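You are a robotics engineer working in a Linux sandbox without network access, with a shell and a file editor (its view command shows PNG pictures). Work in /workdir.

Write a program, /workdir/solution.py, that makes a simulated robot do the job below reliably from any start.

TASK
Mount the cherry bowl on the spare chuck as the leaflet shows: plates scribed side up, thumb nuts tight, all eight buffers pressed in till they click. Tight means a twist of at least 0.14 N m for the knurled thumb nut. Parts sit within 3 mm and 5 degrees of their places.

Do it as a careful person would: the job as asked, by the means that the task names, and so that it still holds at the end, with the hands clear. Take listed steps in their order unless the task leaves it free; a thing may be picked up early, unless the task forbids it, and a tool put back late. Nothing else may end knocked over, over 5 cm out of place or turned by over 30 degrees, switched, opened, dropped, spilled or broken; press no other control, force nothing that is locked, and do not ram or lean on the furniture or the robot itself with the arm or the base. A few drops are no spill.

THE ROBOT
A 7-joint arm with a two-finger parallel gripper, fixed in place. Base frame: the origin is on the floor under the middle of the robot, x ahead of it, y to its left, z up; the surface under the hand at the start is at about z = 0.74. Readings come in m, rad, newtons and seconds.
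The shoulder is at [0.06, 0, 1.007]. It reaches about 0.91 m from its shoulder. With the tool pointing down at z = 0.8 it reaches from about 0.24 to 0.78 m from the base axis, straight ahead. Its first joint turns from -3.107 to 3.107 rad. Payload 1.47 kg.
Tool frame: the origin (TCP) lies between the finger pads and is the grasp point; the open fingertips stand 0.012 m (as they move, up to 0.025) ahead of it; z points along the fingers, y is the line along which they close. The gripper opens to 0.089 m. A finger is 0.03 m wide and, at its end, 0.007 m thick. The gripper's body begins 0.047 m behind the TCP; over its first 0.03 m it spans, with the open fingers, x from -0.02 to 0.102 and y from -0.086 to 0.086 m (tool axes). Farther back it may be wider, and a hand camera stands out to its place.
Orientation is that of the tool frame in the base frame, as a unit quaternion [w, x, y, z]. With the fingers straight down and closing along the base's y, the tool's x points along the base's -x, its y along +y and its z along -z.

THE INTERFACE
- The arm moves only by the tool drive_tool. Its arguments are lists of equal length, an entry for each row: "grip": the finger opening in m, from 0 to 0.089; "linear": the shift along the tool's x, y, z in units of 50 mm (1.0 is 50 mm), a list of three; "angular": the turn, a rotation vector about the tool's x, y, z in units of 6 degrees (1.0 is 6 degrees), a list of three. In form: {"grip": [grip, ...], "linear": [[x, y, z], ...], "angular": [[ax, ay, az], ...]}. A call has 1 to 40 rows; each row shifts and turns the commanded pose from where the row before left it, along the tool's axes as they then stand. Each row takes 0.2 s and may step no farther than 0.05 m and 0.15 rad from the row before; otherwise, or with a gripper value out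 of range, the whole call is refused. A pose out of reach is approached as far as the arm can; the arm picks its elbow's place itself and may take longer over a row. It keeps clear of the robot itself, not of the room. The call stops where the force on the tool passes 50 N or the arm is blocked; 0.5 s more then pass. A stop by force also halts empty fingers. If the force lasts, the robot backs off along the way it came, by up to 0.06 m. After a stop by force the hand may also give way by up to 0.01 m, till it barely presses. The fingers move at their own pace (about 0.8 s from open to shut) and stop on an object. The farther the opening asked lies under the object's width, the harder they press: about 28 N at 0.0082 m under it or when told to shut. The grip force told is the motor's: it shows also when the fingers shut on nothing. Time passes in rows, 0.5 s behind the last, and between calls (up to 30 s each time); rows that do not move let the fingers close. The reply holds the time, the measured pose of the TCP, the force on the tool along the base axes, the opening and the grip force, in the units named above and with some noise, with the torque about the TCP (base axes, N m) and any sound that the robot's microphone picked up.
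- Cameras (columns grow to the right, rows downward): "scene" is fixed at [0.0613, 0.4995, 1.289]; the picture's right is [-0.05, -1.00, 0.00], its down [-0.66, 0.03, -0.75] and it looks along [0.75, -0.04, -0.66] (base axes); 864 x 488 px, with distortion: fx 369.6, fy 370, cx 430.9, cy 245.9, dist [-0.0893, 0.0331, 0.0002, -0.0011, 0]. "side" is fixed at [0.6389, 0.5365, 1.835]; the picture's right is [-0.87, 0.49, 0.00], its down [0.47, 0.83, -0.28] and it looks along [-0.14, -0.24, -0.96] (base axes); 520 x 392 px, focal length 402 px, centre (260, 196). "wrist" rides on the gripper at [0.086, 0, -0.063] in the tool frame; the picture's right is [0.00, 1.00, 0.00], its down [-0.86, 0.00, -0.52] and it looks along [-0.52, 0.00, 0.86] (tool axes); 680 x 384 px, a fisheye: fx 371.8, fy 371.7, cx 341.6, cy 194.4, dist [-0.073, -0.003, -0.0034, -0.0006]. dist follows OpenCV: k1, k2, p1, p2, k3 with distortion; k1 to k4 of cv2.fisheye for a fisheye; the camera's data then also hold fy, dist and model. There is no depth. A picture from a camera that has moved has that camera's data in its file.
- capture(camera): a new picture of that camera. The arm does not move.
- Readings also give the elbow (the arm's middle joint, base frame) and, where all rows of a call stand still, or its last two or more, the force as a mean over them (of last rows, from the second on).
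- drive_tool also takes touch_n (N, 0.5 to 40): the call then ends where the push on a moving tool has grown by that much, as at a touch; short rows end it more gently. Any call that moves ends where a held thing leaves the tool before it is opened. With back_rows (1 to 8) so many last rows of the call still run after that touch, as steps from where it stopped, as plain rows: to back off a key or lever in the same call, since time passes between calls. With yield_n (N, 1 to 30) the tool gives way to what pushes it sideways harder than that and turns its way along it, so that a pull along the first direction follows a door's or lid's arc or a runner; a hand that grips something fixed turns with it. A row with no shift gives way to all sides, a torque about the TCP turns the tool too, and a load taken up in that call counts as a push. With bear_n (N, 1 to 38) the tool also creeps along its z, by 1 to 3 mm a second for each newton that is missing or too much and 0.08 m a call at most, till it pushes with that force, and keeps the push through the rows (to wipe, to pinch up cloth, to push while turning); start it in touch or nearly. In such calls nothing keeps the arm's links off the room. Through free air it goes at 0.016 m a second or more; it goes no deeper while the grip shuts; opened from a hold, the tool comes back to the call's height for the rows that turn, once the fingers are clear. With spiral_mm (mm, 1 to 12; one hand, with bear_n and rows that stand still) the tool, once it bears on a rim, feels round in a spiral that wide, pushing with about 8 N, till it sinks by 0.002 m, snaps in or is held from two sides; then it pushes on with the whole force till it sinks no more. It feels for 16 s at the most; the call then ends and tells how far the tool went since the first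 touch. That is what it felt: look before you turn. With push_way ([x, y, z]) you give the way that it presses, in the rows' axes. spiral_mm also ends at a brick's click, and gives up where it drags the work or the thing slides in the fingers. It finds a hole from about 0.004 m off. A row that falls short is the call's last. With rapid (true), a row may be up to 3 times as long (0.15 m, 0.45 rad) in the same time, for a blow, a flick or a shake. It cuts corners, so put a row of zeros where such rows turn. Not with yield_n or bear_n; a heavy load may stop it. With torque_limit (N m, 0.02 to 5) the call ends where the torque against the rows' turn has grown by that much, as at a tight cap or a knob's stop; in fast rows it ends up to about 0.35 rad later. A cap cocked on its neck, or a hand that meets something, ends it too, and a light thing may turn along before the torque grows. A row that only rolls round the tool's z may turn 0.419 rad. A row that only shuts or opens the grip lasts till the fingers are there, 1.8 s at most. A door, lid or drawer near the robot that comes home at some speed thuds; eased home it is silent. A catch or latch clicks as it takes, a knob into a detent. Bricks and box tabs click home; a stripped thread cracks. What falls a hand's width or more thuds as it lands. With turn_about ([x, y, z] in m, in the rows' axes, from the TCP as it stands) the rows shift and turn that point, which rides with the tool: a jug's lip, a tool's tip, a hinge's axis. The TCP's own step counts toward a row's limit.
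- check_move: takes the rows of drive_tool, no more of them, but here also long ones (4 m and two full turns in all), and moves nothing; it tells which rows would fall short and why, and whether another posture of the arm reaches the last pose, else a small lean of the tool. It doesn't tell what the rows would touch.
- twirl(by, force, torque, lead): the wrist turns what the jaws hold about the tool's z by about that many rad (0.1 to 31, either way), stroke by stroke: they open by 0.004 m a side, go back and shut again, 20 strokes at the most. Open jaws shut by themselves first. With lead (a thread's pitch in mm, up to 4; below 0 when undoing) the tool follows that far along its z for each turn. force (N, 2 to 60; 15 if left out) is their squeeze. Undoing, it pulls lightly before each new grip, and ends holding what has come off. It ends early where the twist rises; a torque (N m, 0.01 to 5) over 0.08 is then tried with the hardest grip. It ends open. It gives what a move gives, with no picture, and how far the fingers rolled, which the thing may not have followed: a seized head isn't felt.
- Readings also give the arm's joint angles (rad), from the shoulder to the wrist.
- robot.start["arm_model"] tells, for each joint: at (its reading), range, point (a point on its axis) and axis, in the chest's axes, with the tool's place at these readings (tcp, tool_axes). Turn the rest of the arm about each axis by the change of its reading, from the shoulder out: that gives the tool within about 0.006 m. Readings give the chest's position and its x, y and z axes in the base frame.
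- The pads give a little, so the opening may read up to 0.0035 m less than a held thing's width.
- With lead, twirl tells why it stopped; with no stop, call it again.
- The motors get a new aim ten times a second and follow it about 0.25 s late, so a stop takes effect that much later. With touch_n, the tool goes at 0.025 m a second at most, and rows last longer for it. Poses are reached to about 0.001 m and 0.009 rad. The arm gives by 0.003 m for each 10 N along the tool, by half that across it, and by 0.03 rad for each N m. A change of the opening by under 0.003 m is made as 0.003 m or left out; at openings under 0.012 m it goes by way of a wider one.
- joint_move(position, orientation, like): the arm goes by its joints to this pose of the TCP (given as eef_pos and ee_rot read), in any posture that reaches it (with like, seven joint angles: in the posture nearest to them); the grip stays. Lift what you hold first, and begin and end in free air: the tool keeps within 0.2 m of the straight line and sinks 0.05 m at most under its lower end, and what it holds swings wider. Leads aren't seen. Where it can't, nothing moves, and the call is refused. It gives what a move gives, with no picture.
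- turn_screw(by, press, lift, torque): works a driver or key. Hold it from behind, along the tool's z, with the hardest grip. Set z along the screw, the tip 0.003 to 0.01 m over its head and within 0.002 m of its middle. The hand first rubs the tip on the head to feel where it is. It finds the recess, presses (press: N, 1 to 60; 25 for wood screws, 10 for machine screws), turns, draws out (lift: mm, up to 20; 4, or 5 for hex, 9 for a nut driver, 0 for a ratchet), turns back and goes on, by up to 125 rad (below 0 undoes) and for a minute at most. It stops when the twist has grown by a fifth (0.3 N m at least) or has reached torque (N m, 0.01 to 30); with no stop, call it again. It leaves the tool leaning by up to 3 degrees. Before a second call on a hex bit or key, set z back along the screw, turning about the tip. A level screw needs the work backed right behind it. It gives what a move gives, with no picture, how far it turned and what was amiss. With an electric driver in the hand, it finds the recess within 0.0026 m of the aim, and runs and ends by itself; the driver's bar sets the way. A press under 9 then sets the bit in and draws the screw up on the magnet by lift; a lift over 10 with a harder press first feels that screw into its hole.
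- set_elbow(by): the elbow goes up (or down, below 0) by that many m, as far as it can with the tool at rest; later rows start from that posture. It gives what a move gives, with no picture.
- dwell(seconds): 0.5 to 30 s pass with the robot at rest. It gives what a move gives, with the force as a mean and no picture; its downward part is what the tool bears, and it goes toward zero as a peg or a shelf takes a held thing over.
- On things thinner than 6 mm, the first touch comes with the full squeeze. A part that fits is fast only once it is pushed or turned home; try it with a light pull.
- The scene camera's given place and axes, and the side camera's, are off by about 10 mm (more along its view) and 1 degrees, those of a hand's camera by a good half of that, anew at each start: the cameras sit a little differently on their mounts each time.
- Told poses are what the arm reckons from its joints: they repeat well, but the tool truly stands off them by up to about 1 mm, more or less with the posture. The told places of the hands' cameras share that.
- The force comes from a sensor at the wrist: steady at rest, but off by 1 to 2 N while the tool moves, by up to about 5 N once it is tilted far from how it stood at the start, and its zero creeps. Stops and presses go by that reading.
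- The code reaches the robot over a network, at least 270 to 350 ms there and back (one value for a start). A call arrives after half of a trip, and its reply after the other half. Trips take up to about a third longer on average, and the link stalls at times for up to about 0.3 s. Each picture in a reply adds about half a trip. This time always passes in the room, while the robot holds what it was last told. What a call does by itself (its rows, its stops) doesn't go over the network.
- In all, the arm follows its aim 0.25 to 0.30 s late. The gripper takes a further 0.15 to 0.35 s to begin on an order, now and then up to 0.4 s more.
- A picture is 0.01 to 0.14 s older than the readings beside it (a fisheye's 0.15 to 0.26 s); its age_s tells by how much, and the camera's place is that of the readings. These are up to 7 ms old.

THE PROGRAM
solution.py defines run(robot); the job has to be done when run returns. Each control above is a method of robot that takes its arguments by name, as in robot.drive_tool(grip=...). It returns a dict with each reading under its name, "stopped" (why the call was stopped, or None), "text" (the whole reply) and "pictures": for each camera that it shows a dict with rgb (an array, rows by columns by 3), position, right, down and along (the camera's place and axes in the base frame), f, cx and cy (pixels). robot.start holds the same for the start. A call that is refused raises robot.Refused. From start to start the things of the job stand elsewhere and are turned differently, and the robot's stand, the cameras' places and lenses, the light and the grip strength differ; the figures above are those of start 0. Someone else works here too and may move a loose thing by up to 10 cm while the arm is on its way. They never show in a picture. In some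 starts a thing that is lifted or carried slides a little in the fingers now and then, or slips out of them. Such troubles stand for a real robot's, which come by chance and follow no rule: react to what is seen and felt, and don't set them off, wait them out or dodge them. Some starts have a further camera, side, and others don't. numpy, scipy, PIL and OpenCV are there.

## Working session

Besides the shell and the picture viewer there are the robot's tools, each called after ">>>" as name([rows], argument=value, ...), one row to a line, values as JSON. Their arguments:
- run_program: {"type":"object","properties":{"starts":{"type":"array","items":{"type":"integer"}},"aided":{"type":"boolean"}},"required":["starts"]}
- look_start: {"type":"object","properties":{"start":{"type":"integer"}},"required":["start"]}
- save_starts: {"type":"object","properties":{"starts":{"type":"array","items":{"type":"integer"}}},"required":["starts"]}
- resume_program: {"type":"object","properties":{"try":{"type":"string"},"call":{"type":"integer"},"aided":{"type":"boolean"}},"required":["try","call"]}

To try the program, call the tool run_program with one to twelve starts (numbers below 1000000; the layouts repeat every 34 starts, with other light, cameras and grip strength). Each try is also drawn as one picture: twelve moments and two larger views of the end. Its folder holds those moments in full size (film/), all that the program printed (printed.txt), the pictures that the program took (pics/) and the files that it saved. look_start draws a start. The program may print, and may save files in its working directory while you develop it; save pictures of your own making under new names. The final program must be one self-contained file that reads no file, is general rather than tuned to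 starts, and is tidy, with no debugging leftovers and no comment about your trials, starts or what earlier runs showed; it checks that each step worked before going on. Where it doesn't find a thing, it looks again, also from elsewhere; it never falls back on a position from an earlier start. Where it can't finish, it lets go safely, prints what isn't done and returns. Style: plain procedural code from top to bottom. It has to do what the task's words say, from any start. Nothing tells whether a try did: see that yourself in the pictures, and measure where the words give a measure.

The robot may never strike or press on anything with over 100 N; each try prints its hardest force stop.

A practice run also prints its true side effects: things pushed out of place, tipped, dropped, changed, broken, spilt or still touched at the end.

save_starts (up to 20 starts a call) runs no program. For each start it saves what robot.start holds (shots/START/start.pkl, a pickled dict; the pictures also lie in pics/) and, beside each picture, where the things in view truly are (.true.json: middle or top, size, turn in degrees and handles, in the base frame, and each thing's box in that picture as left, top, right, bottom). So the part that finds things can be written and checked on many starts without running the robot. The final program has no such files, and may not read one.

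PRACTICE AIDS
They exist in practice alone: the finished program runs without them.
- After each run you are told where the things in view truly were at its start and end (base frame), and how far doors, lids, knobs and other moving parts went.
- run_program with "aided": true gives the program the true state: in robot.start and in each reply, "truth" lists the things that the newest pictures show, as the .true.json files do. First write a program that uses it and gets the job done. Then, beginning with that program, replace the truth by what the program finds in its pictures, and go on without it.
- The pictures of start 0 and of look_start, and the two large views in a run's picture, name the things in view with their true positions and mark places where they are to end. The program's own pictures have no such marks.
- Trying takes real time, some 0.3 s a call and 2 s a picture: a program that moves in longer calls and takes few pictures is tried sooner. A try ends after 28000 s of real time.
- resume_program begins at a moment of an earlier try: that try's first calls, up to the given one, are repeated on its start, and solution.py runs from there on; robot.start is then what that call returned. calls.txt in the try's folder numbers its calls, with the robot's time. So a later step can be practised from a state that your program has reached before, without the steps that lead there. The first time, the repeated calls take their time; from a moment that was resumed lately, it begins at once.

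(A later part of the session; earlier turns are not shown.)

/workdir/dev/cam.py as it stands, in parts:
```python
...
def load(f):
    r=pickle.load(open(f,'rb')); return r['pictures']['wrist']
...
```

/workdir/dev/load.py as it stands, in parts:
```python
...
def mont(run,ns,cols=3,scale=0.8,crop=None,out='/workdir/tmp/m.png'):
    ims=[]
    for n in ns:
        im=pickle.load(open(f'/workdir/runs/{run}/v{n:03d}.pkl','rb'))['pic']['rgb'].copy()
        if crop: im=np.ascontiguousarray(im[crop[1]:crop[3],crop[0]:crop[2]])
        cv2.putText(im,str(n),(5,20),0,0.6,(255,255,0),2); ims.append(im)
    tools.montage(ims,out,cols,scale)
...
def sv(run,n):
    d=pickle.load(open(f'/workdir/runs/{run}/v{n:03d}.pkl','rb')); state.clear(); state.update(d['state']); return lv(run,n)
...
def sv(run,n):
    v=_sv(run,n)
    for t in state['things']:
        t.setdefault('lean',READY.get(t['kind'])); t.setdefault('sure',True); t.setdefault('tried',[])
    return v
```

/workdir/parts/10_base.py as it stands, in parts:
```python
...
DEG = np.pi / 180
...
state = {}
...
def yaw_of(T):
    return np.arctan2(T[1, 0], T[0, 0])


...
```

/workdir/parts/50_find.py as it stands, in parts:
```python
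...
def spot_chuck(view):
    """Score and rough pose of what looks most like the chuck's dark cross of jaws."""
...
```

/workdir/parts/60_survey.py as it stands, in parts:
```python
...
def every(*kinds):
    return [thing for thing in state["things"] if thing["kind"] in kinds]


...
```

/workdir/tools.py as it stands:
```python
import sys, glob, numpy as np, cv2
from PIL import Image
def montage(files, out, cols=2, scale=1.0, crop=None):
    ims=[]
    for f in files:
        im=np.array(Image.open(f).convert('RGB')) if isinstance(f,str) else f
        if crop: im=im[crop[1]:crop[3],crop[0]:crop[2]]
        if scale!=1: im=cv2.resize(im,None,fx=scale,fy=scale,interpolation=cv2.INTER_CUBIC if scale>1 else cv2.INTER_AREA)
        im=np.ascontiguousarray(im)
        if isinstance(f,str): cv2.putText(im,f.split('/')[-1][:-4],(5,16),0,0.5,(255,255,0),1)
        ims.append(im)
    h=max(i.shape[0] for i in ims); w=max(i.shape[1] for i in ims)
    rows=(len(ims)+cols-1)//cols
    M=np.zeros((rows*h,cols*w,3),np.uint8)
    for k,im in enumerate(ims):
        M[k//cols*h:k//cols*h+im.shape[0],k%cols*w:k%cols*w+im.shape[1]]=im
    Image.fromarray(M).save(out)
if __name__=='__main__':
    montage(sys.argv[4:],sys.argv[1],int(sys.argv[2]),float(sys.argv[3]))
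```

>>> run_program(starts=[6,38,34,42,48,49,52,53,63,64,66,67])

```text
start 6: the program ran to its end; ended at 2314 s after 608 calls; force stops 0; side effects: none; picture: runs/024_start6/film.png
truly, at the start (base frame, m): quarter plate middle [0.4, 0.223, 0.746], turned 85.0 degrees; quarter plate middle [0.581, 0.15, 0.746], turned 83.0 degrees; quarter plate middle [0.346, -0.046, 0.746], turned -29.0 degrees; quarter plate middle [0.487, 0.375, 0.746], turned 148.0 degrees; padded support plug middle [0.52, 0.075, 0.775], turned -96.0 degrees; upturned cherry bowl middle [0.405, -0.37, 0.769], turned 79.0 degrees; knurled thumb nut middle [0.579, 0.051, 0.747], turned -12.0 degrees; knurled thumb nut middle [0.587, 0.257, 0.747], turned -134.0 degrees; knurled thumb nut middle [0.626, -0.038, 0.747], turned -167.0 degrees; knurled thumb nut middle [0.297, 0.286, 0.747], turned 21.0 degrees; rubber buffer middle [0.379, -0.146, 0.749], turned 176.0 degrees; rubber buffer middle [0.405, -0.219, 0.749], turned -24.0 degrees; rubber buffer middle [0.522, -0.177, 0.749], turned -142.0 degrees; rubber buffer middle [0.463, -0.239, 0.749], turned 163.0 degrees; rubber buffer middle [0.635, -0.106, 0.749], turned -172.0 degrees; rubber buffer middle [0.467, -0.121, 0.749], turned -21.0 degrees
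truly, at the end (base frame, m): quarter plate middle [0.557, -0.037, 0.812], turned -1.0 degrees; quarter plate middle [0.505, 0.015, 0.812], turned 90.0 degrees; quarter plate middle [0.453, -0.037, 0.812], turned -180.0 degrees; quarter plate middle [0.505, -0.089, 0.812], turned -90.0 degrees; padded support plug middle [0.504, -0.037, 0.819], turned -136.0 degrees; upturned cherry bowl middle [0.504, -0.037, 0.847], turned 120.0 degrees; knurled thumb nut middle [0.505, 0.003, 0.825], turned -18.0 degrees; knurled thumb nut middle [0.465, -0.037, 0.825], turned -170.0 degrees; knurled thumb nut middle [0.545, -0.037, 0.825], turned -153.0 degrees; knurled thumb nut middle [0.505, -0.077, 0.825], turned -36.0 degrees; rubber buffer middle [0.437, -0.065, 0.824], turned -161.0 degrees; rubber buffer middle [0.573, -0.065, 0.824], turned -18.0 degrees; rubber buffer middle [0.477, -0.105, 0.824], turned -94.0 degrees; rubber buffer middle [0.477, 0.031, 0.824], turned 95.0 degrees; rubber buffer middle [0.574, -0.009, 0.824], turned 18.0 degrees; rubber buffer middle [0.436, -0.009, 0.824], turned -153.0 degrees
The bowl is mounted.

start 38: the program ran to its end; ended at 2284 s after 622 calls; force stops 0; side effects: none; picture: runs/024_start38/film.png
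truly, at the start (base frame, m): quarter plate middle [0.458, 0.324, 0.746], turned 94.0 degrees; quarter plate middle [0.615, 0.331, 0.746], turned -103.0 degrees; quarter plate middle [0.477, 0.613, 0.746], turned -93.0 degrees; quarter plate middle [0.635, 0.43, 0.746], turned 94.0 degrees; padded support plug middle [0.353, 0.307, 0.775], turned -94.0 degrees; upturned cherry bowl middle [0.452, -0.062, 0.769], turned -51.0 degrees; knurled thumb nut middle [0.404, 0.404, 0.747], turned -179.0 degrees; knurled thumb nut middle [0.445, 0.444, 0.747], turned 109.0 degrees; knurled thumb nut middle [0.511, 0.422, 0.747], turned 106.0 degrees; knurled thumb nut middle [0.715, 0.518, 0.747], turned 30.0 degrees; rubber buffer middle [0.602, 0.217, 0.75], turned 42.0 degrees; rubber buffer middle [0.543, -0.187, 0.749], turned 164.0 degrees; rubber buffer middle [0.379, 0.148, 0.749], turned -180.0 degrees; rubber buffer middle [0.665, 0.063, 0.749], turned -156.0 degrees; rubber buffer middle [0.427, 0.13, 0.749], turned -55.0 degrees; rubber buffer middle [0.677, 0.155, 0.749], turned 2.0 degrees
truly, at the end (base frame, m): quarter plate middle [0.503, 0.162, 0.812], turned -179.0 degrees; quarter plate middle [0.555, 0.214, 0.812], turned 90.0 degrees; quarter plate middle [0.555, 0.11, 0.812], turned -91.0 degrees; quarter plate middle [0.607, 0.163, 0.812], turned 0.0 degrees; padded support plug middle [0.554, 0.162, 0.819], turned -139.0 degrees; upturned cherry bowl middle [0.554, 0.162, 0.847], turned -27.0 degrees; knurled thumb nut middle [0.555, 0.202, 0.825], turned 143.0 degrees; knurled thumb nut middle [0.595, 0.162, 0.825], turned 59.0 degrees; knurled thumb nut middle [0.515, 0.163, 0.825], turned 113.0 degrees; knurled thumb nut middle [0.555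, 0.123, 0.825], turned -101.0 degrees; rubber buffer middle [0.527, 0.231, 0.824], turned 92.0 degrees; rubber buffer middle [0.584, 0.094, 0.824], turned -86.0 degrees; rubber buffer middle [0.486, 0.19, 0.824], turned 176.0 degrees; rubber buffer middle [0.527, 0.095, 0.824], turned -96.0 degrees; rubber buffer middle [0.624, 0.191, 0.824], turned 135.0 degrees; rubber buffer middle [0.623, 0.134, 0.824], turned -53.0 degrees
The bowl is mounted.

start 34: the program ran to its end; ended at 31 s after 14 calls; force stops 0; side effects: none; picture: runs/024_start34/film.png
truly, at the start (base frame, m): quarter plate middle [0.446, 0.365, 0.746], turned -171.0 degrees; quarter plate middle [0.621, 0.415, 0.746], turned 91.0 degrees; quarter plate middle [0.382, 0.524, 0.746], turned 170.0 degrees; quarter plate middle [0.616, 0.629, 0.746], turned -44.0 degrees; padded support plug middle [0.429, 0.058, 0.775], turned 59.0 degrees; upturned cherry bowl middle [0.442, -0.078, 0.769], turned -168.0 degrees; knurled thumb nut middle [0.493, 0.478, 0.747], turned 128.0 degrees; knurled thumb nut middle [0.725, 0.403, 0.747], turned 126.0 degrees; knurled thumb nut middle [0.498, 0.524, 0.747], turned 138.0 degrees; knurled thumb nut middle [0.522, 0.594, 0.747], turned -38.0 degrees; rubber buffer middle [0.494, 0.097, 0.749], turned -119.0 degrees; rubber buffer middle [0.642, 0.176, 0.749], turned -118.0 degrees; rubber buffer middle [0.626, 0.124, 0.749], turned -9.0 degrees; rubber buffer middle [0.662, 0.026, 0.749], turned -27.0 degrees; rubber buffer middle [0.428, 0.131, 0.749], turned -111.0 degrees; rubber buffer middle [0.586, -0.203, 0.749], turned -140.0 degrees
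truly, at the end (base frame, m): quarter plate middle [0.446, 0.365, 0.746], turned -171.0 degrees; quarter plate middle [0.621, 0.415, 0.746], turned 91.0 degrees; quarter plate middle [0.382, 0.524, 0.746], turned 170.0 degrees; quarter plate middle [0.616, 0.629, 0.746], turned -44.0 degrees; padded support plug middle [0.429, 0.058, 0.775], turned 59.0 degrees; upturned cherry bowl middle [0.442, -0.078, 0.769], turned -168.0 degrees; knurled thumb nut middle [0.493, 0.478, 0.747], turned 128.0 degrees; knurled thumb nut middle [0.725, 0.403, 0.747], turned 126.0 degrees; knurled thumb nut middle [0.498, 0.524, 0.747], turned 138.0 degrees; knurled thumb nut middle [0.522, 0.594, 0.747], turned -38.0 degrees; rubber buffer middle [0.494, 0.097, 0.749], turned -119.0 degrees; rubber buffer middle [0.642, 0.176, 0.749], turned -118.0 degrees; rubber buffer middle [0.626, 0.124, 0.749], turned -9.0 degrees; rubber buffer middle [0.662, 0.026, 0.749], turned -27.0 degrees; rubber buffer middle [0.428, 0.131, 0.749], turned -111.0 degrees; rubber buffer middle [0.586, -0.203, 0.749], turned -140.0 degrees
Stopped: the leaflet's stand was not made out.
Not done: plate, 4 of 4.
Not done: nut, 4 of 4.
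Not done: buffer, 8 of 8.
Not done: plug, 1 of 1.
Not done: bowl, 1 of 1.

start 42: the program ran to its end; ended at 2151 s after 570 calls; force stops 0; side effects: none; picture: runs/024_start42/film.png
truly, at the start (base frame, m): quarter plate middle [0.418, 0.582, 0.746], turned -129.0 degrees; quarter plate middle [0.306, 0.525, 0.746], turned -31.0 degrees; quarter plate middle [0.126, 0.525, 0.746], turned 56.0 degrees; quarter plate middle [0.258, 0.754, 0.746], turned 115.0 degrees; padded support plug middle [0.65, 0.131, 0.775], turned -138.0 degrees; upturned cherry bowl middle [0.35, 0.296, 0.769], turned -138.0 degrees; knurled thumb nut middle [0.173, 0.656, 0.747], turned 39.0 degrees; knurled thumb nut middle [0.072, 0.7, 0.747], turned -86.0 degrees; knurled thumb nut middle [0.23, 0.392, 0.747], turned -162.0 degrees; knurled thumb nut middle [0.138, 0.694, 0.747], turned -132.0 degrees; rubber buffer middle [0.757, 0.399, 0.749], turned 61.0 degrees; rubber buffer middle [0.509, 0.453, 0.749], turned 12.0 degrees; rubber buffer middle [0.439, 0.21, 0.749], turned -70.0 degrees; rubber buffer middle [0.462, 0.323, 0.749], turned 108.0 degrees; rubber buffer middle [0.533, 0.459, 0.749], turned -60.0 degrees; rubber buffer middle [0.594, 0.173, 0.749], turned -24.0 degrees
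truly, at the end (base frame, m): quarter plate middle [0.456, 0.474, 0.812], turned 45.0 degrees; quarter plate middle [0.382, 0.399, 0.812], turned -135.0 degrees; quarter plate middle [0.456, 0.4, 0.812], turned -45.0 degrees; quarter plate middle [0.382, 0.474, 0.812], turned 135.0 degrees; padded support plug middle [0.418, 0.436, 0.819], turned -93.0 degrees; upturned cherry bowl middle [0.418, 0.435, 0.847], turned -133.0 degrees; knurled thumb nut middle [0.391, 0.465, 0.825], turned 5.0 degrees; knurled thumb nut middle [0.447, 0.408, 0.825], turned -136.0 degrees; knurled thumb nut middle [0.391, 0.408, 0.825], turned 179.0 degrees; knurled thumb nut middle [0.447, 0.465, 0.825], turned 178.0 degrees; rubber buffer middle [0.487, 0.465, 0.824], turned -60.0 degrees; rubber buffer middle [0.391, 0.368, 0.824], turned 84.0 degrees; rubber buffer middle [0.488, 0.408, 0.824], turned -18.0 degrees; rubber buffer middle [0.39, 0.505, 0.824], turned 132.0 degrees; rubber buffer middle [0.447, 0.505, 0.824], turned -79.0 degrees; rubber buffer middle [0.351, 0.408, 0.824], turned -175.0 degrees
The bowl is mounted.

start 48: the program ran to its end; ended at 1996 s after 511 calls; force stops 0; side effects: none; picture: runs/024_start48/film.png
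truly, at the start (base frame, m): quarter plate middle [0.356, 0.017, 0.746], turned -121.0 degrees; quarter plate middle [0.484, 0.108, 0.746], turned -3.0 degrees; quarter plate middle [0.524, 0.442, 0.746], turned 165.0 degrees; quarter plate middle [0.711, 0.348, 0.746], turned -149.0 degrees; padded support plug middle [0.628, 0.073, 0.775], turned 85.0 degrees; upturned cherry bowl middle [0.35, -0.359, 0.769], turned 109.0 degrees; knurled thumb nut middle [0.458, 0.235, 0.747], turned -171.0 degrees; knurled thumb nut middle [0.404, 0.279, 0.747], turned -91.0 degrees; knurled thumb nut middle [0.293, 0.404, 0.747], turned 24.0 degrees; knurled thumb nut middle [0.574, 0.195, 0.747], turned 175.0 degrees; rubber buffer middle [0.457, -0.128, 0.749], turned -21.0 degrees; rubber buffer middle [0.692, -0.346, 0.749], turned 151.0 degrees; rubber buffer middle [0.644, -0.181, 0.749], turned -134.0 degrees; rubber buffer middle [0.374, -0.21, 0.749], turned -99.0 degrees; rubber buffer middle [0.327, -0.23, 0.749], turned 149.0 degrees; rubber buffer middle [0.642, -0.419, 0.749], turned 3.0 degrees
truly, at the end (base frame, m): quarter plate middle [0.452, -0.038, 0.812], turned 179.0 degrees; quarter plate middle [0.505, 0.015, 0.812], turned 90.0 degrees; quarter plate middle [0.557, -0.037, 0.812], turned 0.0 degrees; quarter plate middle [0.505, -0.089, 0.812], turned -89.0 degrees; padded support plug middle [0.504, -0.037, 0.819], turned 70.0 degrees; upturned cherry bowl middle [0.504, -0.038, 0.847], turned 153.0 degrees; knurled thumb nut middle [0.465, -0.037, 0.825], turned 146.0 degrees; knurled thumb nut middle [0.545, -0.037, 0.825], turned -143.0 degrees; knurled thumb nut middle [0.505, -0.077, 0.825], turned -57.0 degrees; knurled thumb nut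 middle [0.505, 0.003, 0.825], turned 152.0 degrees; rubber buffer middle [0.436, -0.066, 0.824], turned -142.0 degrees; rubber buffer middle [0.437, -0.009, 0.824], turned 141.0 degrees; rubber buffer middle [0.476, 0.031, 0.824], turned 111.0 degrees; rubber buffer middle [0.533, -0.105, 0.824], turned -60.0 degrees; rubber buffer middle [0.574, -0.009, 0.824], turned 20.0 degrees; rubber buffer middle [0.573, -0.065, 0.824], turned -20.0 degrees
solution.py:1187: RuntimeWarning: invalid value encountered in arccos
  LOG("LOCATE", kind, score, lean, T is not None and middle_of({**thing, "T": T}), T is not None and np.arccos(T[2, 2]) / DEG)
The bowl is mounted.

start 49: the program ran to its end; ended at 1850 s after 467 calls; force stops 0; side effects: none; picture: runs/024_start49/film.png
truly, at the start (base frame, m): quarter plate middle [0.398, 0.105, 0.746], turned 37.0 degrees; quarter plate middle [0.377, 0.406, 0.746], turned 157.0 degrees; quarter plate middle [0.508, 0.255, 0.746], turned 86.0 degrees; quarter plate middle [0.558, 0.412, 0.746], turned 180.0 degrees; padded support plug middle [0.609, -0.145, 0.775], turned 86.0 degrees; upturned cherry bowl middle [0.35, -0.085, 0.769], turned -83.0 degrees; knurled thumb nut middle [0.607, 0.267, 0.747], turned 90.0 degrees; knurled thumb nut middle [0.494, 0.111, 0.747], turned -92.0 degrees; knurled thumb nut middle [0.375, 0.215, 0.747], turned -146.0 degrees; knurled thumb nut middle [0.536, 0.088, 0.747], turned 158.0 degrees; rubber buffer middle [0.424, -0.075, 0.749], turned -6.0 degrees; rubber buffer middle [0.775, -0.309, 0.749], turned 76.0 degrees; rubber buffer middle [0.637, -0.062, 0.749], turned 72.0 degrees; rubber buffer middle [0.553, -0.391, 0.749], turned 41.0 degrees;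 rubber buffer middle [0.381, -0.208, 0.749], turned -11.0 degrees; rubber buffer middle [0.454, -0.347, 0.749], turned -11.0 degrees
truly, at the end (base frame, m): quarter plate middle [0.557, -0.037, 0.812], turned 0.0 degrees; quarter plate middle [0.505, 0.014, 0.812], turned 90.0 degrees; quarter plate middle [0.453, -0.038, 0.812], turned 180.0 degrees; quarter plate middle [0.505, -0.09, 0.812], turned -90.0 degrees; padded support plug middle [0.504, -0.037, 0.819], turned 117.0 degrees; upturned cherry bowl middle [0.504, -0.038, 0.847], turned -79.0 degrees; knurled thumb nut middle [0.505, -0.077, 0.825], turned 39.0 degrees; knurled thumb nut middle [0.465, -0.037, 0.825], turned -132.0 degrees; knurled thumb nut middle [0.505, 0.002, 0.825], turned 178.0 degrees; knurled thumb nut middle [0.545, -0.037, 0.825], turned 135.0 degrees; rubber buffer middle [0.437, -0.01, 0.824], turned -19.0 degrees; rubber buffer middle [0.477, 0.031, 0.824], turned 108.0 degrees; rubber buffer middle [0.573, -0.065, 0.824], turned -30.0 degrees; rubber buffer middle [0.533, 0.031, 0.824], turned 70.0 degrees; rubber buffer middle [0.574, -0.009, 0.824], turned 17.0 degrees; rubber buffer middle [0.477, -0.106, 0.824], turned -106.0 degrees
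The bowl is mounted.

start 52: the program ran to its end; ended at 2072 s after 542 calls; force stops 0; side effects: none; picture: runs/024_start52/film.png
truly, at the start (base frame, m): quarter plate middle [0.463, -0.27, 0.746], turned 176.0 degrees; quarter plate middle [0.63, -0.44, 0.746], turned -6.0 degrees; quarter plate middle [0.672, -0.231, 0.746], turned 95.0 degrees; quarter plate middle [0.743, -0.036, 0.746], turned -133.0 degrees; padded support plug middle [0.506, -0.38, 0.775], turned -152.0 degrees; upturned cherry bowl middle [0.129, -0.613, 0.769], turned -3.0 degrees; knurled thumb nut middle [0.588, -0.117, 0.747], turned -46.0 degrees; knurled thumb nut middle [0.771, -0.173, 0.747], turned 39.0 degrees; knurled thumb nut middle [0.711, -0.325, 0.747], turned 8.0 degrees; knurled thumb nut middle [0.541, -0.102, 0.747], turned 163.0 degrees; rubber buffer middle [0.388, -0.407, 0.749], turned -170.0 degrees; rubber buffer middle [0.379, -0.488, 0.749], turned -77.0 degrees; rubber buffer middle [0.219, -0.711, 0.749], turned 49.0 degrees; rubber buffer middle [0.298, -0.813, 0.749], turned 122.0 degrees; rubber buffer middle [0.348, -0.341, 0.749], turned -26.0 degrees; rubber buffer middle [0.262, -0.39, 0.749], turned -130.0 degrees
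truly, at the end (base frame, m): quarter plate middle [0.435, -0.417, 0.812], turned 136.0 degrees; quarter plate middle [0.436, -0.491, 0.812], turned -135.0 degrees; quarter plate middle [0.509, -0.418, 0.812], turned 45.0 degrees; quarter plate middle [0.508, -0.491, 0.812], turned -45.0 degrees; padded support plug middle [0.472, -0.454, 0.819], turned 176.0 degrees; upturned cherry bowl middle [0.471, -0.454, 0.847], turned 28.0 degrees; knurled thumb nut middle [0.5, -0.426, 0.825], turned -82.0 degrees; knurled thumb nut middle [0.444, -0.483, 0.825], turned -3.0 degrees; knurled thumb nut middle [0.5, -0.483, 0.825], turned -18.0 degrees; knurled thumb nut middle [0.444, -0.426, 0.825], turned 142.0 degrees; rubber buffer middle [0.404, -0.426, 0.824], turned 155.0 degrees; rubber buffer middle [0.54, -0.426, 0.824], turned 56.0 degrees; rubber buffer middle [0.443, -0.385, 0.824], turned 104.0 degrees; rubber buffer middle [0.444, -0.523, 0.824], turned -135.0 degrees; rubber buffer middle [0.5, -0.386, 0.824], turned 71.0 degrees; rubber buffer middle [0.404, -0.483, 0.824], turned -151.0 degrees
solution.py:1187: RuntimeWarning: invalid value encountered in arccos
  LOG("LOCATE", kind, score, lean, T is not None and middle_of({**thing, "T": T}), T is not None and np.arccos(T[2, 2]) / DEG)
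The bowl is mounted.

start 53: the program ran to its end; ended at 2146 s after 558 calls; force stops 0; side effects: none; picture: runs/024_start53/film.png
truly, at the start (base frame, m): quarter plate middle [0.59, 0.499, 0.746], turned -84.0 degrees; quarter plate middle [0.55, 0.278, 0.746], turned -108.0 degrees; quarter plate middle [0.35, 0.447, 0.746], turned 78.0 degrees; quarter plate middle [0.514, 0.379, 0.746], turned 90.0 degrees; padded support plug middle [0.324, 0.086, 0.775], turned -162.0 degrees; upturned cherry bowl middle [0.409, -0.198, 0.769], turned 113.0 degrees; knurled thumb nut middle [0.478, 0.457, 0.747], turned 98.0 degrees; knurled thumb nut middle [0.457, 0.518, 0.747], turned 137.0 degrees; knurled thumb nut middle [0.31, 0.239, 0.747], turned -144.0 degrees; knurled thumb nut middle [0.638, 0.373, 0.747], turned -65.0 degrees; rubber buffer middle [0.359, -0.044, 0.749], turned -51.0 degrees; rubber buffer middle [0.647, -0.189, 0.749], turned 142.0 degrees; rubber buffer middle [0.494, -0.019, 0.749], turned 123.0 degrees; rubber buffer middle [0.615, 0.05, 0.749], turned 118.0 degrees; rubber buffer middle [0.437, 0.212, 0.749], turned -107.0 degrees; rubber buffer middle [0.751, -0.069, 0.749], turned -81.0 degrees
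truly, at the end (base frame, m): quarter plate middle [0.505, 0.061, 0.812], turned -90.0 degrees; quarter plate middle [0.505, 0.165, 0.812], turned 90.0 degrees; quarter plate middle [0.453, 0.112, 0.812], turned -180.0 degrees; quarter plate middle [0.557, 0.113, 0.812], turned 0.0 degrees; padded support plug middle [0.504, 0.113, 0.819], turned -177.0 degrees; upturned cherry bowl middle [0.504, 0.112, 0.847], turned 165.0 degrees; knurled thumb nut middle [0.545, 0.113, 0.825], turned 46.0 degrees; knurled thumb nut middle [0.505, 0.073, 0.825], turned 86.0 degrees; knurled thumb nut middle [0.465, 0.113, 0.825], turned 179.0 degrees; knurled thumb nut middle [0.505, 0.153, 0.825], turned -95.0 degrees; rubber buffer middle [0.534, 0.044, 0.824], turned -70.0 degrees; rubber buffer middle [0.573, 0.085, 0.824], turned -40.0 degrees; rubber buffer middle [0.437, 0.084, 0.824], turned -86.0 degrees; rubber buffer middle [0.476, 0.181, 0.824], turned 117.0 degrees; rubber buffer middle [0.573, 0.141, 0.824], turned 18.0 degrees; rubber buffer middle [0.477, 0.045, 0.824], turned -118.0 degrees
The bowl is mounted.

start 63: the program ran to its end; ended at 1812 s after 458 calls; force stops 0; side effects: none; picture: runs/024_start63/film.png
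truly, at the start (base frame, m): quarter plate middle [0.441, 0.131, 0.746], turned 155.0 degrees; quarter plate middle [0.277, 0.494, 0.746], turned -65.0 degrees; quarter plate middle [0.404, 0.612, 0.746], turned 104.0 degrees; quarter plate middle [0.108, 0.554, 0.746], turned 66.0 degrees; padded support plug middle [0.799, 0.103, 0.775], turned 105.0 degrees; upturned cherry bowl middle [0.67, 0.006, 0.769], turned 127.0 degrees; knurled thumb nut middle [0.281, 0.357, 0.747], turned 163.0 degrees; knurled thumb nut middle [0.148, 0.351, 0.747], turned -1.0 degrees; knurled thumb nut middle [0.354, 0.448, 0.747], turned 117.0 degrees; knurled thumb nut middle [0.355, 0.312, 0.747], turned 76.0 degrees; rubber buffer middle [0.615, 0.124, 0.749], turned -102.0 degrees; rubber buffer middle [0.873, 0.155, 0.749], turned 151.0 degrees; rubber buffer middle [0.692, 0.332, 0.749], turned -125.0 degrees; rubber buffer middle [0.894, 0.243, 0.749], turned 130.0 degrees; rubber buffer middle [0.504, 0.395, 0.749], turned 134.0 degrees; rubber buffer middle [0.59, 0.26, 0.749], turned -121.0 degrees
truly, at the end (base frame, m): quarter plate middle [0.453, 0.258, 0.812], turned -135.0 degrees; quarter plate middle [0.526, 0.332, 0.812], turned 45.0 degrees; quarter plate middle [0.527, 0.259, 0.812], turned -45.0 degrees; quarter plate middle [0.453, 0.332, 0.812], turned 135.0 degrees; padded support plug middle [0.489, 0.295, 0.819], turned 128.0 degrees; upturned cherry bowl middle [0.489, 0.294, 0.847], turned 157.0 degrees; knurled thumb nut middle [0.461, 0.267, 0.825], turned 123.0 degrees; knurled thumb nut middle [0.518, 0.267, 0.825], turned -52.0 degrees; knurled thumb nut middle [0.518, 0.323, 0.825], turned 100.0 degrees; knurled thumb nut middle [0.461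, 0.323, 0.825], turned 50.0 degrees; rubber buffer middle [0.462, 0.227, 0.824], turned -122.0 degrees; rubber buffer middle [0.517, 0.364, 0.824], turned 91.0 degrees; rubber buffer middle [0.558, 0.267, 0.824], turned -31.0 degrees; rubber buffer middle [0.558, 0.324, 0.824], turned -56.0 degrees; rubber buffer middle [0.461, 0.363, 0.824], turned 95.0 degrees; rubber buffer middle [0.518, 0.227, 0.824], turned -87.0 degrees
The bowl is mounted.

start 64: the program ran to its end; ended at 2082 s after 576 calls; force stops 0; side effects: none; picture: runs/024_start64/film.png
truly, at the start (base frame, m): quarter plate middle [0.317, 0.461, 0.746], turned -166.0 degrees; quarter plate middle [0.509, 0.532, 0.746], turned 76.0 degrees; quarter plate middle [0.374, 0.295, 0.746], turned 90.0 degrees; quarter plate middle [0.413, 0.719, 0.746], turned -74.0 degrees; padded support plug middle [0.43, 0.372, 0.775], turned -129.0 degrees; upturned cherry bowl middle [0.661, 0.19, 0.769], turned 44.0 degrees; knurled thumb nut middle [0.226, 0.563, 0.747], turned 26.0 degrees; knurled thumb nut middle [0.195, 0.476, 0.747], turned 37.0 degrees; knurled thumb nut middle [0.326, 0.64, 0.747], turned -36.0 degrees; knurled thumb nut middle [0.387, 0.545, 0.747], turned 134.0 degrees; rubber buffer middle [0.847, 0.367, 0.749], turned 176.0 degrees; rubber buffer middle [0.706, 0.086, 0.749], turned -61.0 degrees; rubber buffer middle [0.603, 0.323, 0.749], turned -164.0 degrees; rubber buffer middle [0.693, 0.43, 0.749], turned -63.0 degrees; rubber buffer middle [0.489, 0.245, 0.749], turned 134.0 degrees; rubber buffer middle [0.652, 0.461, 0.749], turned 143.0 degrees
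truly, at the end (base frame, m): quarter plate middle [0.488, 0.439, 0.812], turned 136.0 degrees; quarter plate middle [0.562, 0.438, 0.812], turned 48.0 degrees; quarter plate middle [0.488, 0.364, 0.812], turned -135.0 degrees; quarter plate middle [0.562, 0.365, 0.812], turned -46.0 degrees; padded support plug middle [0.526, 0.143, 0.775], turned -154.0 degrees; upturned cherry bowl middle [0.661, 0.19, 0.769], turned 44.0 degrees; knurled thumb nut middle [0.553, 0.373, 0.825], turned -9.0 degrees; knurled thumb nut middle [0.497, 0.373, 0.825], turned 11.0 degrees; knurled thumb nut middle [0.553, 0.43, 0.825], turned -50.0 degrees; knurled thumb nut middle [0.497, 0.43, 0.825], turned 112.0 degrees; rubber buffer middle [0.847, 0.367, 0.749], turned 176.0 degrees; rubber buffer middle [0.496, 0.47, 0.824], turned 145.0 degrees; rubber buffer middle [0.594, 0.431, 0.824], turned -50.0 degrees; rubber buffer middle [0.457, 0.373, 0.824], turned -151.0 degrees; rubber buffer middle [0.553, 0.333, 0.824], turned -51.0 degrees; rubber buffer middle [0.457, 0.43, 0.824], turned 164.0 degrees
Stopped: not all buffers could be seated.
Not done: buffer, 1 of 8.
Not done: plug, 1 of 1.
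Not done: bowl, 1 of 1.

start 66: the program ran to its end; ended at 2986 s after 809 calls; force stops 0; side effects: none; picture: runs/024_start66/film.png
truly, at the start (base frame, m): quarter plate middle [0.391, 0.265, 0.746], turned -61.0 degrees; quarter plate middle [0.385, 0.487, 0.746], turned -154.0 degrees; quarter plate middle [0.189, 0.386, 0.746], turned 95.0 degrees; quarter plate middle [0.277, 0.58, 0.746], turned -42.0 degrees; padded support plug middle [0.764, 0.141, 0.775], turned 180.0 degrees; upturned cherry bowl middle [0.628, 0.101, 0.769], turned -45.0 degrees; knurled thumb nut middle [0.312, 0.331, 0.747], turned 163.0 degrees; knurled thumb nut middle [0.109, 0.543, 0.747], turned 112.0 degrees; knurled thumb nut middle [0.213, 0.68, 0.747], turned 173.0 degrees; knurled thumb nut middle [0.407, 0.624, 0.747], turned 43.0 degrees; rubber buffer middle [0.546, 0.53, 0.749], turned 111.0 degrees; rubber buffer middle [0.49, 0.241, 0.749], turned 123.0 degrees; rubber buffer middle [0.848, 0.195, 0.749], turned 15.0 degrees; rubber buffer middle [0.649, -0.012, 0.749], turned 87.0 degrees; rubber buffer middle [0.427, 0.191, 0.749], turned 60.0 degrees; rubber buffer middle [0.472, 0.139, 0.749], turned 161.0 degrees
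truly, at the end (base frame, m): quarter plate middle [0.453, 0.329, 0.812], turned -135.0 degrees; quarter plate middle [0.526, 0.403, 0.812], turned 45.0 degrees; quarter plate middle [0.453, 0.403, 0.812], turned 135.0 degrees; quarter plate middle [0.527, 0.329, 0.812], turned -45.0 degrees; padded support plug middle [0.489, 0.365, 0.819], turned -144.0 degrees; upturned cherry bowl middle [0.49, 0.366, 0.847], turned -15.0 degrees; knurled thumb nut middle [0.461, 0.338, 0.825], turned 145.0 degrees; knurled thumb nut middle [0.518, 0.338, 0.825], turned 45.0 degrees; knurled thumb nut middle [0.518, 0.394, 0.825], turned 130.0 degrees; knurled thumb nut middle [0.461, 0.394, 0.825], turned 21.0 degrees; rubber buffer middle [0.461, 0.435, 0.824], turned 133.0 degrees; rubber buffer middle [0.518, 0.434, 0.824], turned 104.0 degrees; rubber buffer middle [0.558, 0.394, 0.824], turned 57.0 degrees; rubber buffer middle [0.558, 0.338, 0.824], turned 78.0 degrees; rubber buffer middle [0.422, 0.338, 0.824], turned -152.0 degrees; rubber buffer middle [0.518, 0.298, 0.824], turned 176.0 degrees
The bowl is mounted.

start 67: the program ran to its end; ended at 1891 s after 467 calls; force stops 0; side effects: none; picture: runs/024_start67/film.png
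truly, at the start (base frame, m): quarter plate middle [0.359, 0.355, 0.746], turned -120.0 degrees; quarter plate middle [0.559, 0.494, 0.746], turned 63.0 degrees; quarter plate middle [0.424, 0.194, 0.746], turned -121.0 degrees; quarter plate middle [0.472, 0.642, 0.746], turned 157.0 degrees; padded support plug middle [0.497, 0.09, 0.775], turned -85.0 degrees; upturned cherry bowl middle [0.696, 0.039, 0.769], turned 16.0 degrees; knurled thumb nut middle [0.361, 0.517, 0.747], turned 120.0 degrees; knurled thumb nut middle [0.257, 0.502, 0.747], turned 41.0 degrees; knurled thumb nut middle [0.372, 0.453, 0.747], turned 120.0 degrees; knurled thumb nut middle [0.377, 0.723, 0.747], turned 129.0 degrees; rubber buffer middle [0.607, 0.246, 0.749], turned -100.0 degrees; rubber buffer middle [0.555, 0.116, 0.749], turned 126.0 degrees; rubber buffer middle [0.787, 0.297, 0.749], turned 152.0 degrees; rubber buffer middle [0.556, 0.226, 0.749], turned -51.0 degrees; rubber buffer middle [0.672, 0.213, 0.749], turned -89.0 degrees; rubber buffer middle [0.627, 0.159, 0.749], turned -130.0 degrees
truly, at the end (base frame, m): quarter plate middle [0.488, 0.293, 0.812], turned -135.0 degrees; quarter plate middle [0.562, 0.367, 0.812], turned 45.0 degrees; quarter plate middle [0.562, 0.294, 0.812], turned -45.0 degrees; quarter plate middle [0.488, 0.367, 0.812], turned 135.0 degrees; padded support plug middle [0.525, 0.33, 0.819], turned -39.0 degrees; upturned cherry bowl middle [0.524, 0.33, 0.847], turned 45.0 degrees; knurled thumb nut middle [0.553, 0.359, 0.825], turned 86.0 degrees; knurled thumb nut middle [0.497, 0.302, 0.825], turned -7.0 degrees; knurled thumb nut middle [0.497, 0.359, 0.825], turned 98.0 degrees; knurled thumb nut middle [0.553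, 0.302, 0.825], turned 162.0 degrees; rubber buffer middle [0.457, 0.302, 0.824], turned -177.0 degrees; rubber buffer middle [0.496, 0.399, 0.824], turned 120.0 degrees; rubber buffer middle [0.593, 0.302, 0.824], turned -44.0 degrees; rubber buffer middle [0.553, 0.263, 0.824], turned -88.0 degrees; rubber buffer middle [0.553, 0.399, 0.824], turned 149.0 degrees; rubber buffer middle [0.456, 0.359, 0.824], turned 150.0 degrees
The bowl is mounted.
```

```bash
cd /workdir && N=14 ./S 024 | cut -c1-150; python3 - <<'EOF'
exec(open('/workdir/dev/load.py').read())
mont('024_start34',[1,2,3,4],2,1.0)
EOF
```

```text
024_start34 29 #14 {'direct': 0, 'aside': 0, 'spiral': 0} Not done: bowl, 1 of 1.
      <run_path>.Failed: the leaflet's stand was not made out
024_start38 2282 #622 {'direct': 20, 'aside': 13, 'spiral': 2} The bowl is mounted.
      #195 v54 the nut slipped out of the fingers
      #592 v130 the bowl slipped out of the fingers
024_start42 2148 #570 {'direct': 18, 'aside': 13, 'spiral': 2} The bowl is mounted.
      #41 v18 the buffer is not where it was
024_start48 1994 #511 {'direct': 19, 'aside': 7, 'spiral': 2} The bowl is mounted.
      #173 v46 the fingers did not shut on the nut
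024_start49 1848 #467 {'direct': 18, 'aside': 5, 'spiral': 0} The bowl is mounted.
      #44 v20 NO WAY bowl
024_start52 2069 #542 {'direct': 19, 'aside': 10, 'spiral': 2} The bowl is mounted.
024_start53 2144 #558 {'direct': 19, 'aside': 12, 'spiral': 1} The bowl is mounted.
      #104 v33 the plate is not where it was
024_start6 2312 #608 {'direct': 21, 'aside': 12, 'spiral': 3} The bowl is mounted.
      #217 v54 the nut slipped out of the fingers
      #350 v81 the buffer slipped out of the fingers
      #368 v88 the buffer is not where it was
      #585 v127 the bowl would not go in
024_start63 1810 #458 {'direct': 18, 'aside': 6, 'spiral': 0} The bowl is mounted.
024_start64 2079 #576 {'direct': 16, 'aside': 44, 'spiral': 2} Not done: bowl, 1 of 1.
      #119 v34 the plate slipped out of the fingers
      #186 v51 the nut is not where it was
      #419 v99 NO WAY None
      #421 v100 NO WAY None
      #515 v117 NO WAY None
      #517 v118 NO WAY None
      #519 v119 NO WAY None
      #521 v120 NO WAY None
      #523 v121 NO WAY None
      #525 v122 NO WAY None
      #527 v123 NO WAY None
      #529 v124 NO WAY None
      #531 v125 NO WAY None
      #533 v126 NO WAY None
      ... 22 more
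024_start66 2984 #809 {'direct': 28, 'aside': 12, 'spiral': 1} The bowl is mounted.
      #40 v18 the buffer is not where it was
      #199 v57 the nut slipped out of the fingers
      #282 v76 the buffer slipped out of the fingers
      #303 v83 the buffer slipped out of the fingers
      #330 v92 the buffer slipped out of the fingers
      #507 v125 the buffer slipped out of the fingers
      #577 heard: thud', 'stopped in row 24: the he
      #577 v142 the buffer slipped out of the fingers
      #603 v151 the buffer slipped out of the fingers
      #682 v170 the buffer slipped out of the fingers
024_start67 1888 #467 {'direct': 18, 'aside': 6, 'spiral': 1} The bowl is mounted.
      counts {'plate': 4, 'nut': 4, 'buffer': 9, 'plug': 1, 'bowl': 1}
```

View /workdir/tmp/m.png

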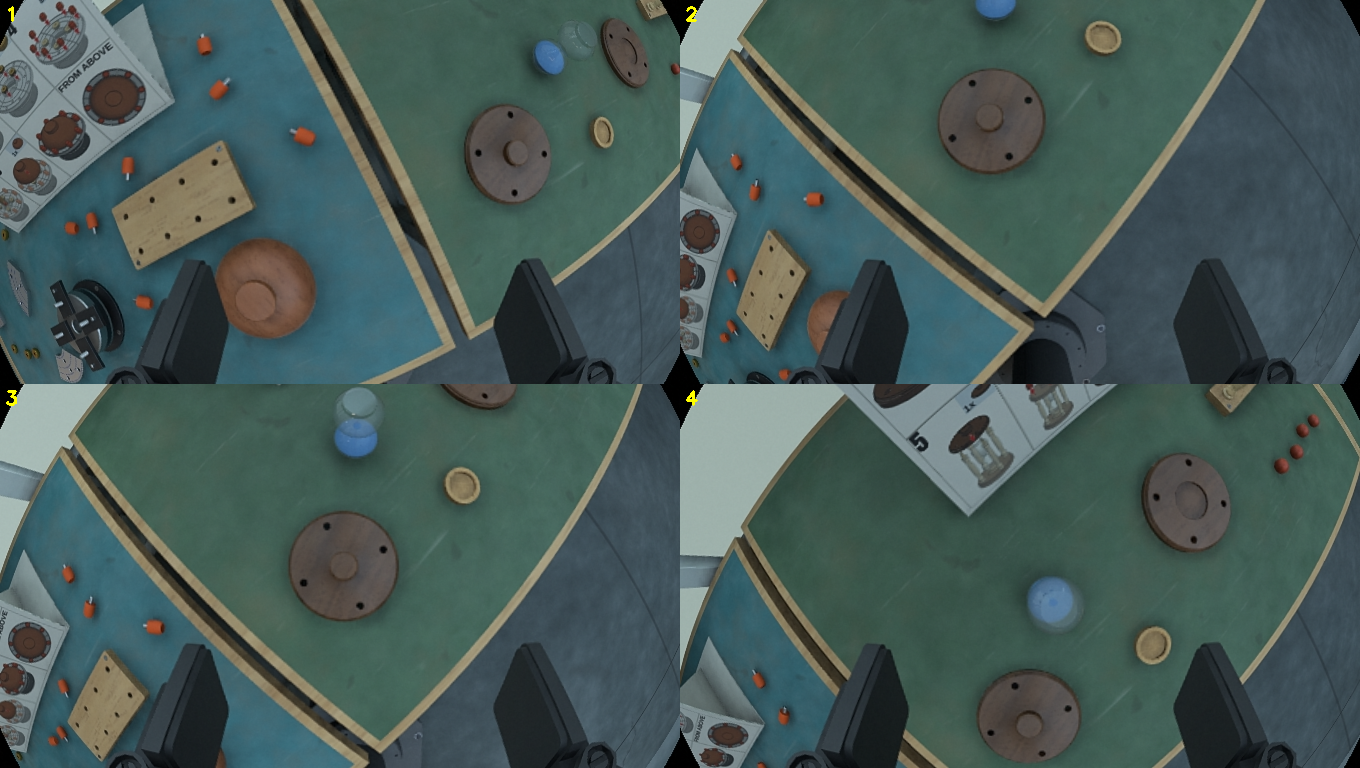

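```bash
cd /workdir && W=130 ./LL 024_start34 0 14 | cut -c1-130; ls runs/024_start34 runs/024_start34/pics | head -30; ls shots | wc -l; python3 - <<'EOF'
exec(open('/workdir/dev/load.py').read())
import os
for n in range(1,7):
    if not os.path.exists('/workdir/runs/024_start34/v%03d.pkl'%n): break
    v=sv('024_start34',n); s,T=spot_chuck(v); print(n,round(s,2),T[:3,3],yaw_of(T)/DEG,state['bench_colour'], [t['T'][:3,3] for t in every('chuck')])
EOF
```

```text
0 #0 route 12 0.9994
0 #1 drive 27 [0.4738, -0.2092, 1.0779] F [0.1, -0.1, 0.6] gap 0.0888 0.1 
6 #2 snap 1
6 #2 route 10 1.0798
6 #3 drive 14 [0.3466, -0.3648, 1.0784] F [-0.3, -0.1, 0.6] gap 0.0888 0.2 
11 #4 joint 0 {'position': [0.347, -0.365, 1.078], 'orientation': [0.112, 0.869, -0.422, 0.233], 'like': [-0.905, -0.429, -0.0, 2.
12 #5 snap 2
12 #5 route 6 0.6612
12 #6 drive 10 [0.4213, -0.3995, 1.0785] F [-0.3, 0.1, 0.6] gap 0.0888 0.1 
16 #7 snap 3
16 #7 route 14 1.6281
16 #8 drive 18 [0.5539, -0.5259, 1.0726] F [-0.3, -0.3, 0.7] gap 0.0888 0.1 
21 #9 snap 4
21 #9 route 5 0.5116
21 #10 drive 9 [0.6248, -0.4552, 1.0716] F [-0.1, -0.2, 0.6] gap 0.0888 0.1 
25 #11 snap 5
25 #11 route 7 0.7114
25 #12 drive 11 [0.4832, -0.5965, 1.0736] F [-0.2, 0.1, 0.6] gap 0.0888 0.0 
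29 #13 snap 6
29 #13 Traceback (most recent call last):
 File "solution.py", line 1746, in run
 get_to_know(robot)
 ~~~~~~~~~~~^^^^^^^
 File "solution.py", line 1802, in get_to_know
 _know0(robot)
 ~~~~~~^^^^^^^
 File "solution.py", line 1723, in get_to_know
 find_leaflet(robot)
 ~~~~~~~~~~~~^^^^^^^
 File "solution.py", line 1049, in find_leaflet
 raise Failed("the leaflet's stand was not made out")
<run_path>.Failed: the leaflet's stand was not made out

29 #14 drive 5 [0.483, -0.5962, 1.1327] F [-0.3, -0.5, 0.7] gap 0.0888 0.0 
runs/024_start34:
calls.txt
film
film.png
log.txt
pics
printed.txt
solution.py
v001.pkl
v002.pkl
v003.pkl
v004.pkl
v005.pkl
v006.pkl

runs/024_start34/pics:
000_scene.json
000_scene.png
000_side.json
000_side.png
000_wrist.json
000_wrist.png
003_wrist.json
003_wrist.png
007_wrist.json
007_wrist.png
009_wrist.json
009_wrist.png
012_wrist.json
012_wrist.png
34
1 1.42 [0.7102 0.0209 0.806 ] 80.0 [np.float32(-0.4028983), np.float32(0.07515669), np.float32(4.4836955)] []
2 1.98 [ 0.4459 -0.426   0.806 ] 55.0 [np.float32(-0.3608184), np.float32(-0.103254795), np.float32(4.4703903)] []
3 2.0 [ 0.4588 -0.4301  0.806 ] 45.00000000000001 [np.float32(-0.35336542), np.float32(-0.105342865), np.float32(4.482117)] []
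4 1.89 [ 0.4674 -0.4493  0.806 ] 65.0 [np.float32(-0.35136986), np.float32(-0.11194754), np.float32(4.3859735)] [array([ 0.4588, -0.4301,  0.806 ])]
5 1.72 [ 0.5225 -0.7292  0.806 ] 45.00000000000001 [np.float32(-0.34989738), np.float32(-0.11119461), np.float32(4.4334526)] [array([ 0.4588, -0.4301,  0.806 ])]
6 1.91 [ 0.4655 -0.46    0.806 ] 55.0 [np.float32(-0.35248947), np.float32(-0.11052799), np.float32(4.392887)] [array([ 0.4588, -0.4301,  0.806 ])]
```

>>> save_starts(starts=[34])

```text
shots/34: start.pkl, pics/000_scene.true.json, pics/000_wrist.true.json, pics/000_side.true.json
```

```bash
cd /workdir && python3 - <<'EOF'
exec(open('/workdir/dev/load.py').read())
s=pickle.load(open('shots/34/start.pkl','rb')); print(s['eef_pos'],s['ee_rot'],s['joint angles'],{k:v['position'] for k,v in s['pictures'].items()})
ims=[cv2.resize(s['pictures'][k]['rgb'],(680,384)) for k in s['pictures']]
tools.montage(ims,'tmp/m.png',2,1.0)
for i in range(34):
    s=pickle.load(open(f'shots/{i}/start.pkl','rb')); print(i,np.round(s['eef_pos'],2),end='; ')
EOF
for d in runs/024*; do python3 - <<EOF
import json
j=json.load(open('$d/pics/000_wrist.json')); k=json.load(open('$d/pics/000_scene.json'));print('$d',[round(x,2) for x in j['position']],[round(x,2) for x in k['position']])
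EOF
done
```

```text
[0.4862, -0.2152, 1.0197] [0.0, -0.001, 1.0, 0.0] [-0.417, -0.002, -0.051, 1.892, 0.0, 1.253, 2.674] {'scene': array([0.058 , 0.645 , 1.4473]), 'wrist': array([ 0.3997, -0.2158,  1.0828]), 'side': array([0.1092, 0.2964, 1.8219])}
0 [0.41 0.34 1.04]; 1 [0.43 0.   1.04]; 2 [ 0.42 -0.06  1.06]; 3 [0.31 0.34 1.07]; 4 [ 0.45 -0.07  1.1 ]; 5 [ 0.48 -0.18  1.09]; 6 [0.46 0.04 1.02]; 7 [0.07 0.45 1.03]; 8 [0.11 0.36 1.06]; 9 [0.46 0.06 1.12]; 10 [ 0.48 -0.03  1.02]; 11 [ 0.44 -0.07  1.03]; 12 [0.42 0.33 1.03]; 13 [0.44 0.1  1.09]; 14 [ 0.43 -0.22  1.1 ]; 15 [ 0.39 -0.07  1.06]; 16 [0.29 0.4  1.03]; 17 [0.39 0.06 1.11]; 18 [ 0.04 -0.42  1.07]; 19 [0.26 0.31 1.05]; 20 [0.06 0.4  1.04]; 21 [0.41 0.24 1.06]; 22 [0.42 0.31 1.06]; 23 [ 0.32 -0.33  1.1 ]; 24 [ 0.38 -0.07  1.1 ]; 25 [0.44 0.29 1.11]; 26 [0.15 0.41 1.04]; 27 [0.34 0.15 1.04]; 28 [ 0.39 -0.1   1.11]; 29 [ 0.4  -0.09  1.06]; 30 [0.38 0.03 1.11]; 31 [ 0.28 -0.3   1.1 ]; 32 [0.17 0.36 1.06]; 33 [0.44 0.2  1.01]; runs/024_start34 [0.4, -0.22, 1.08] [0.06, 0.65, 1.45]
runs/024_start38 [0.28, 0.39, 1.16] [0.05, 0.64, 1.29]
runs/024_start42 [0.03, 0.47, 1.16] [0.4, 0.5, 1.44]
runs/024_start48 [0.26, 0.17, 1.14] [0.06, -0.49, 1.29]
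runs/024_start49 [0.26, -0.29, 1.09] [0.23, 0.64, 1.45]
runs/024_start52 [0.31, -0.28, 1.12] [0.23, 0.64, 1.45]
runs/024_start53 [0.38, 0.08, 1.14] [0.23, -0.64, 1.45]
runs/024_start6 [0.37, 0.04, 1.08] [0.06, -0.64, 1.29]
runs/024_start63 [0.29, 0.27, 1.13] [0.39, -0.49, 1.45]
runs/024_start64 [0.29, 0.11, 1.17] [0.4, 0.5, 1.44]
runs/024_start66 [0.29, 0.11, 1.14] [0.06, 0.5, 1.45]
runs/024_start67 [0.27, 0.25, 1.15] [0.22, -0.64, 1.45]
```

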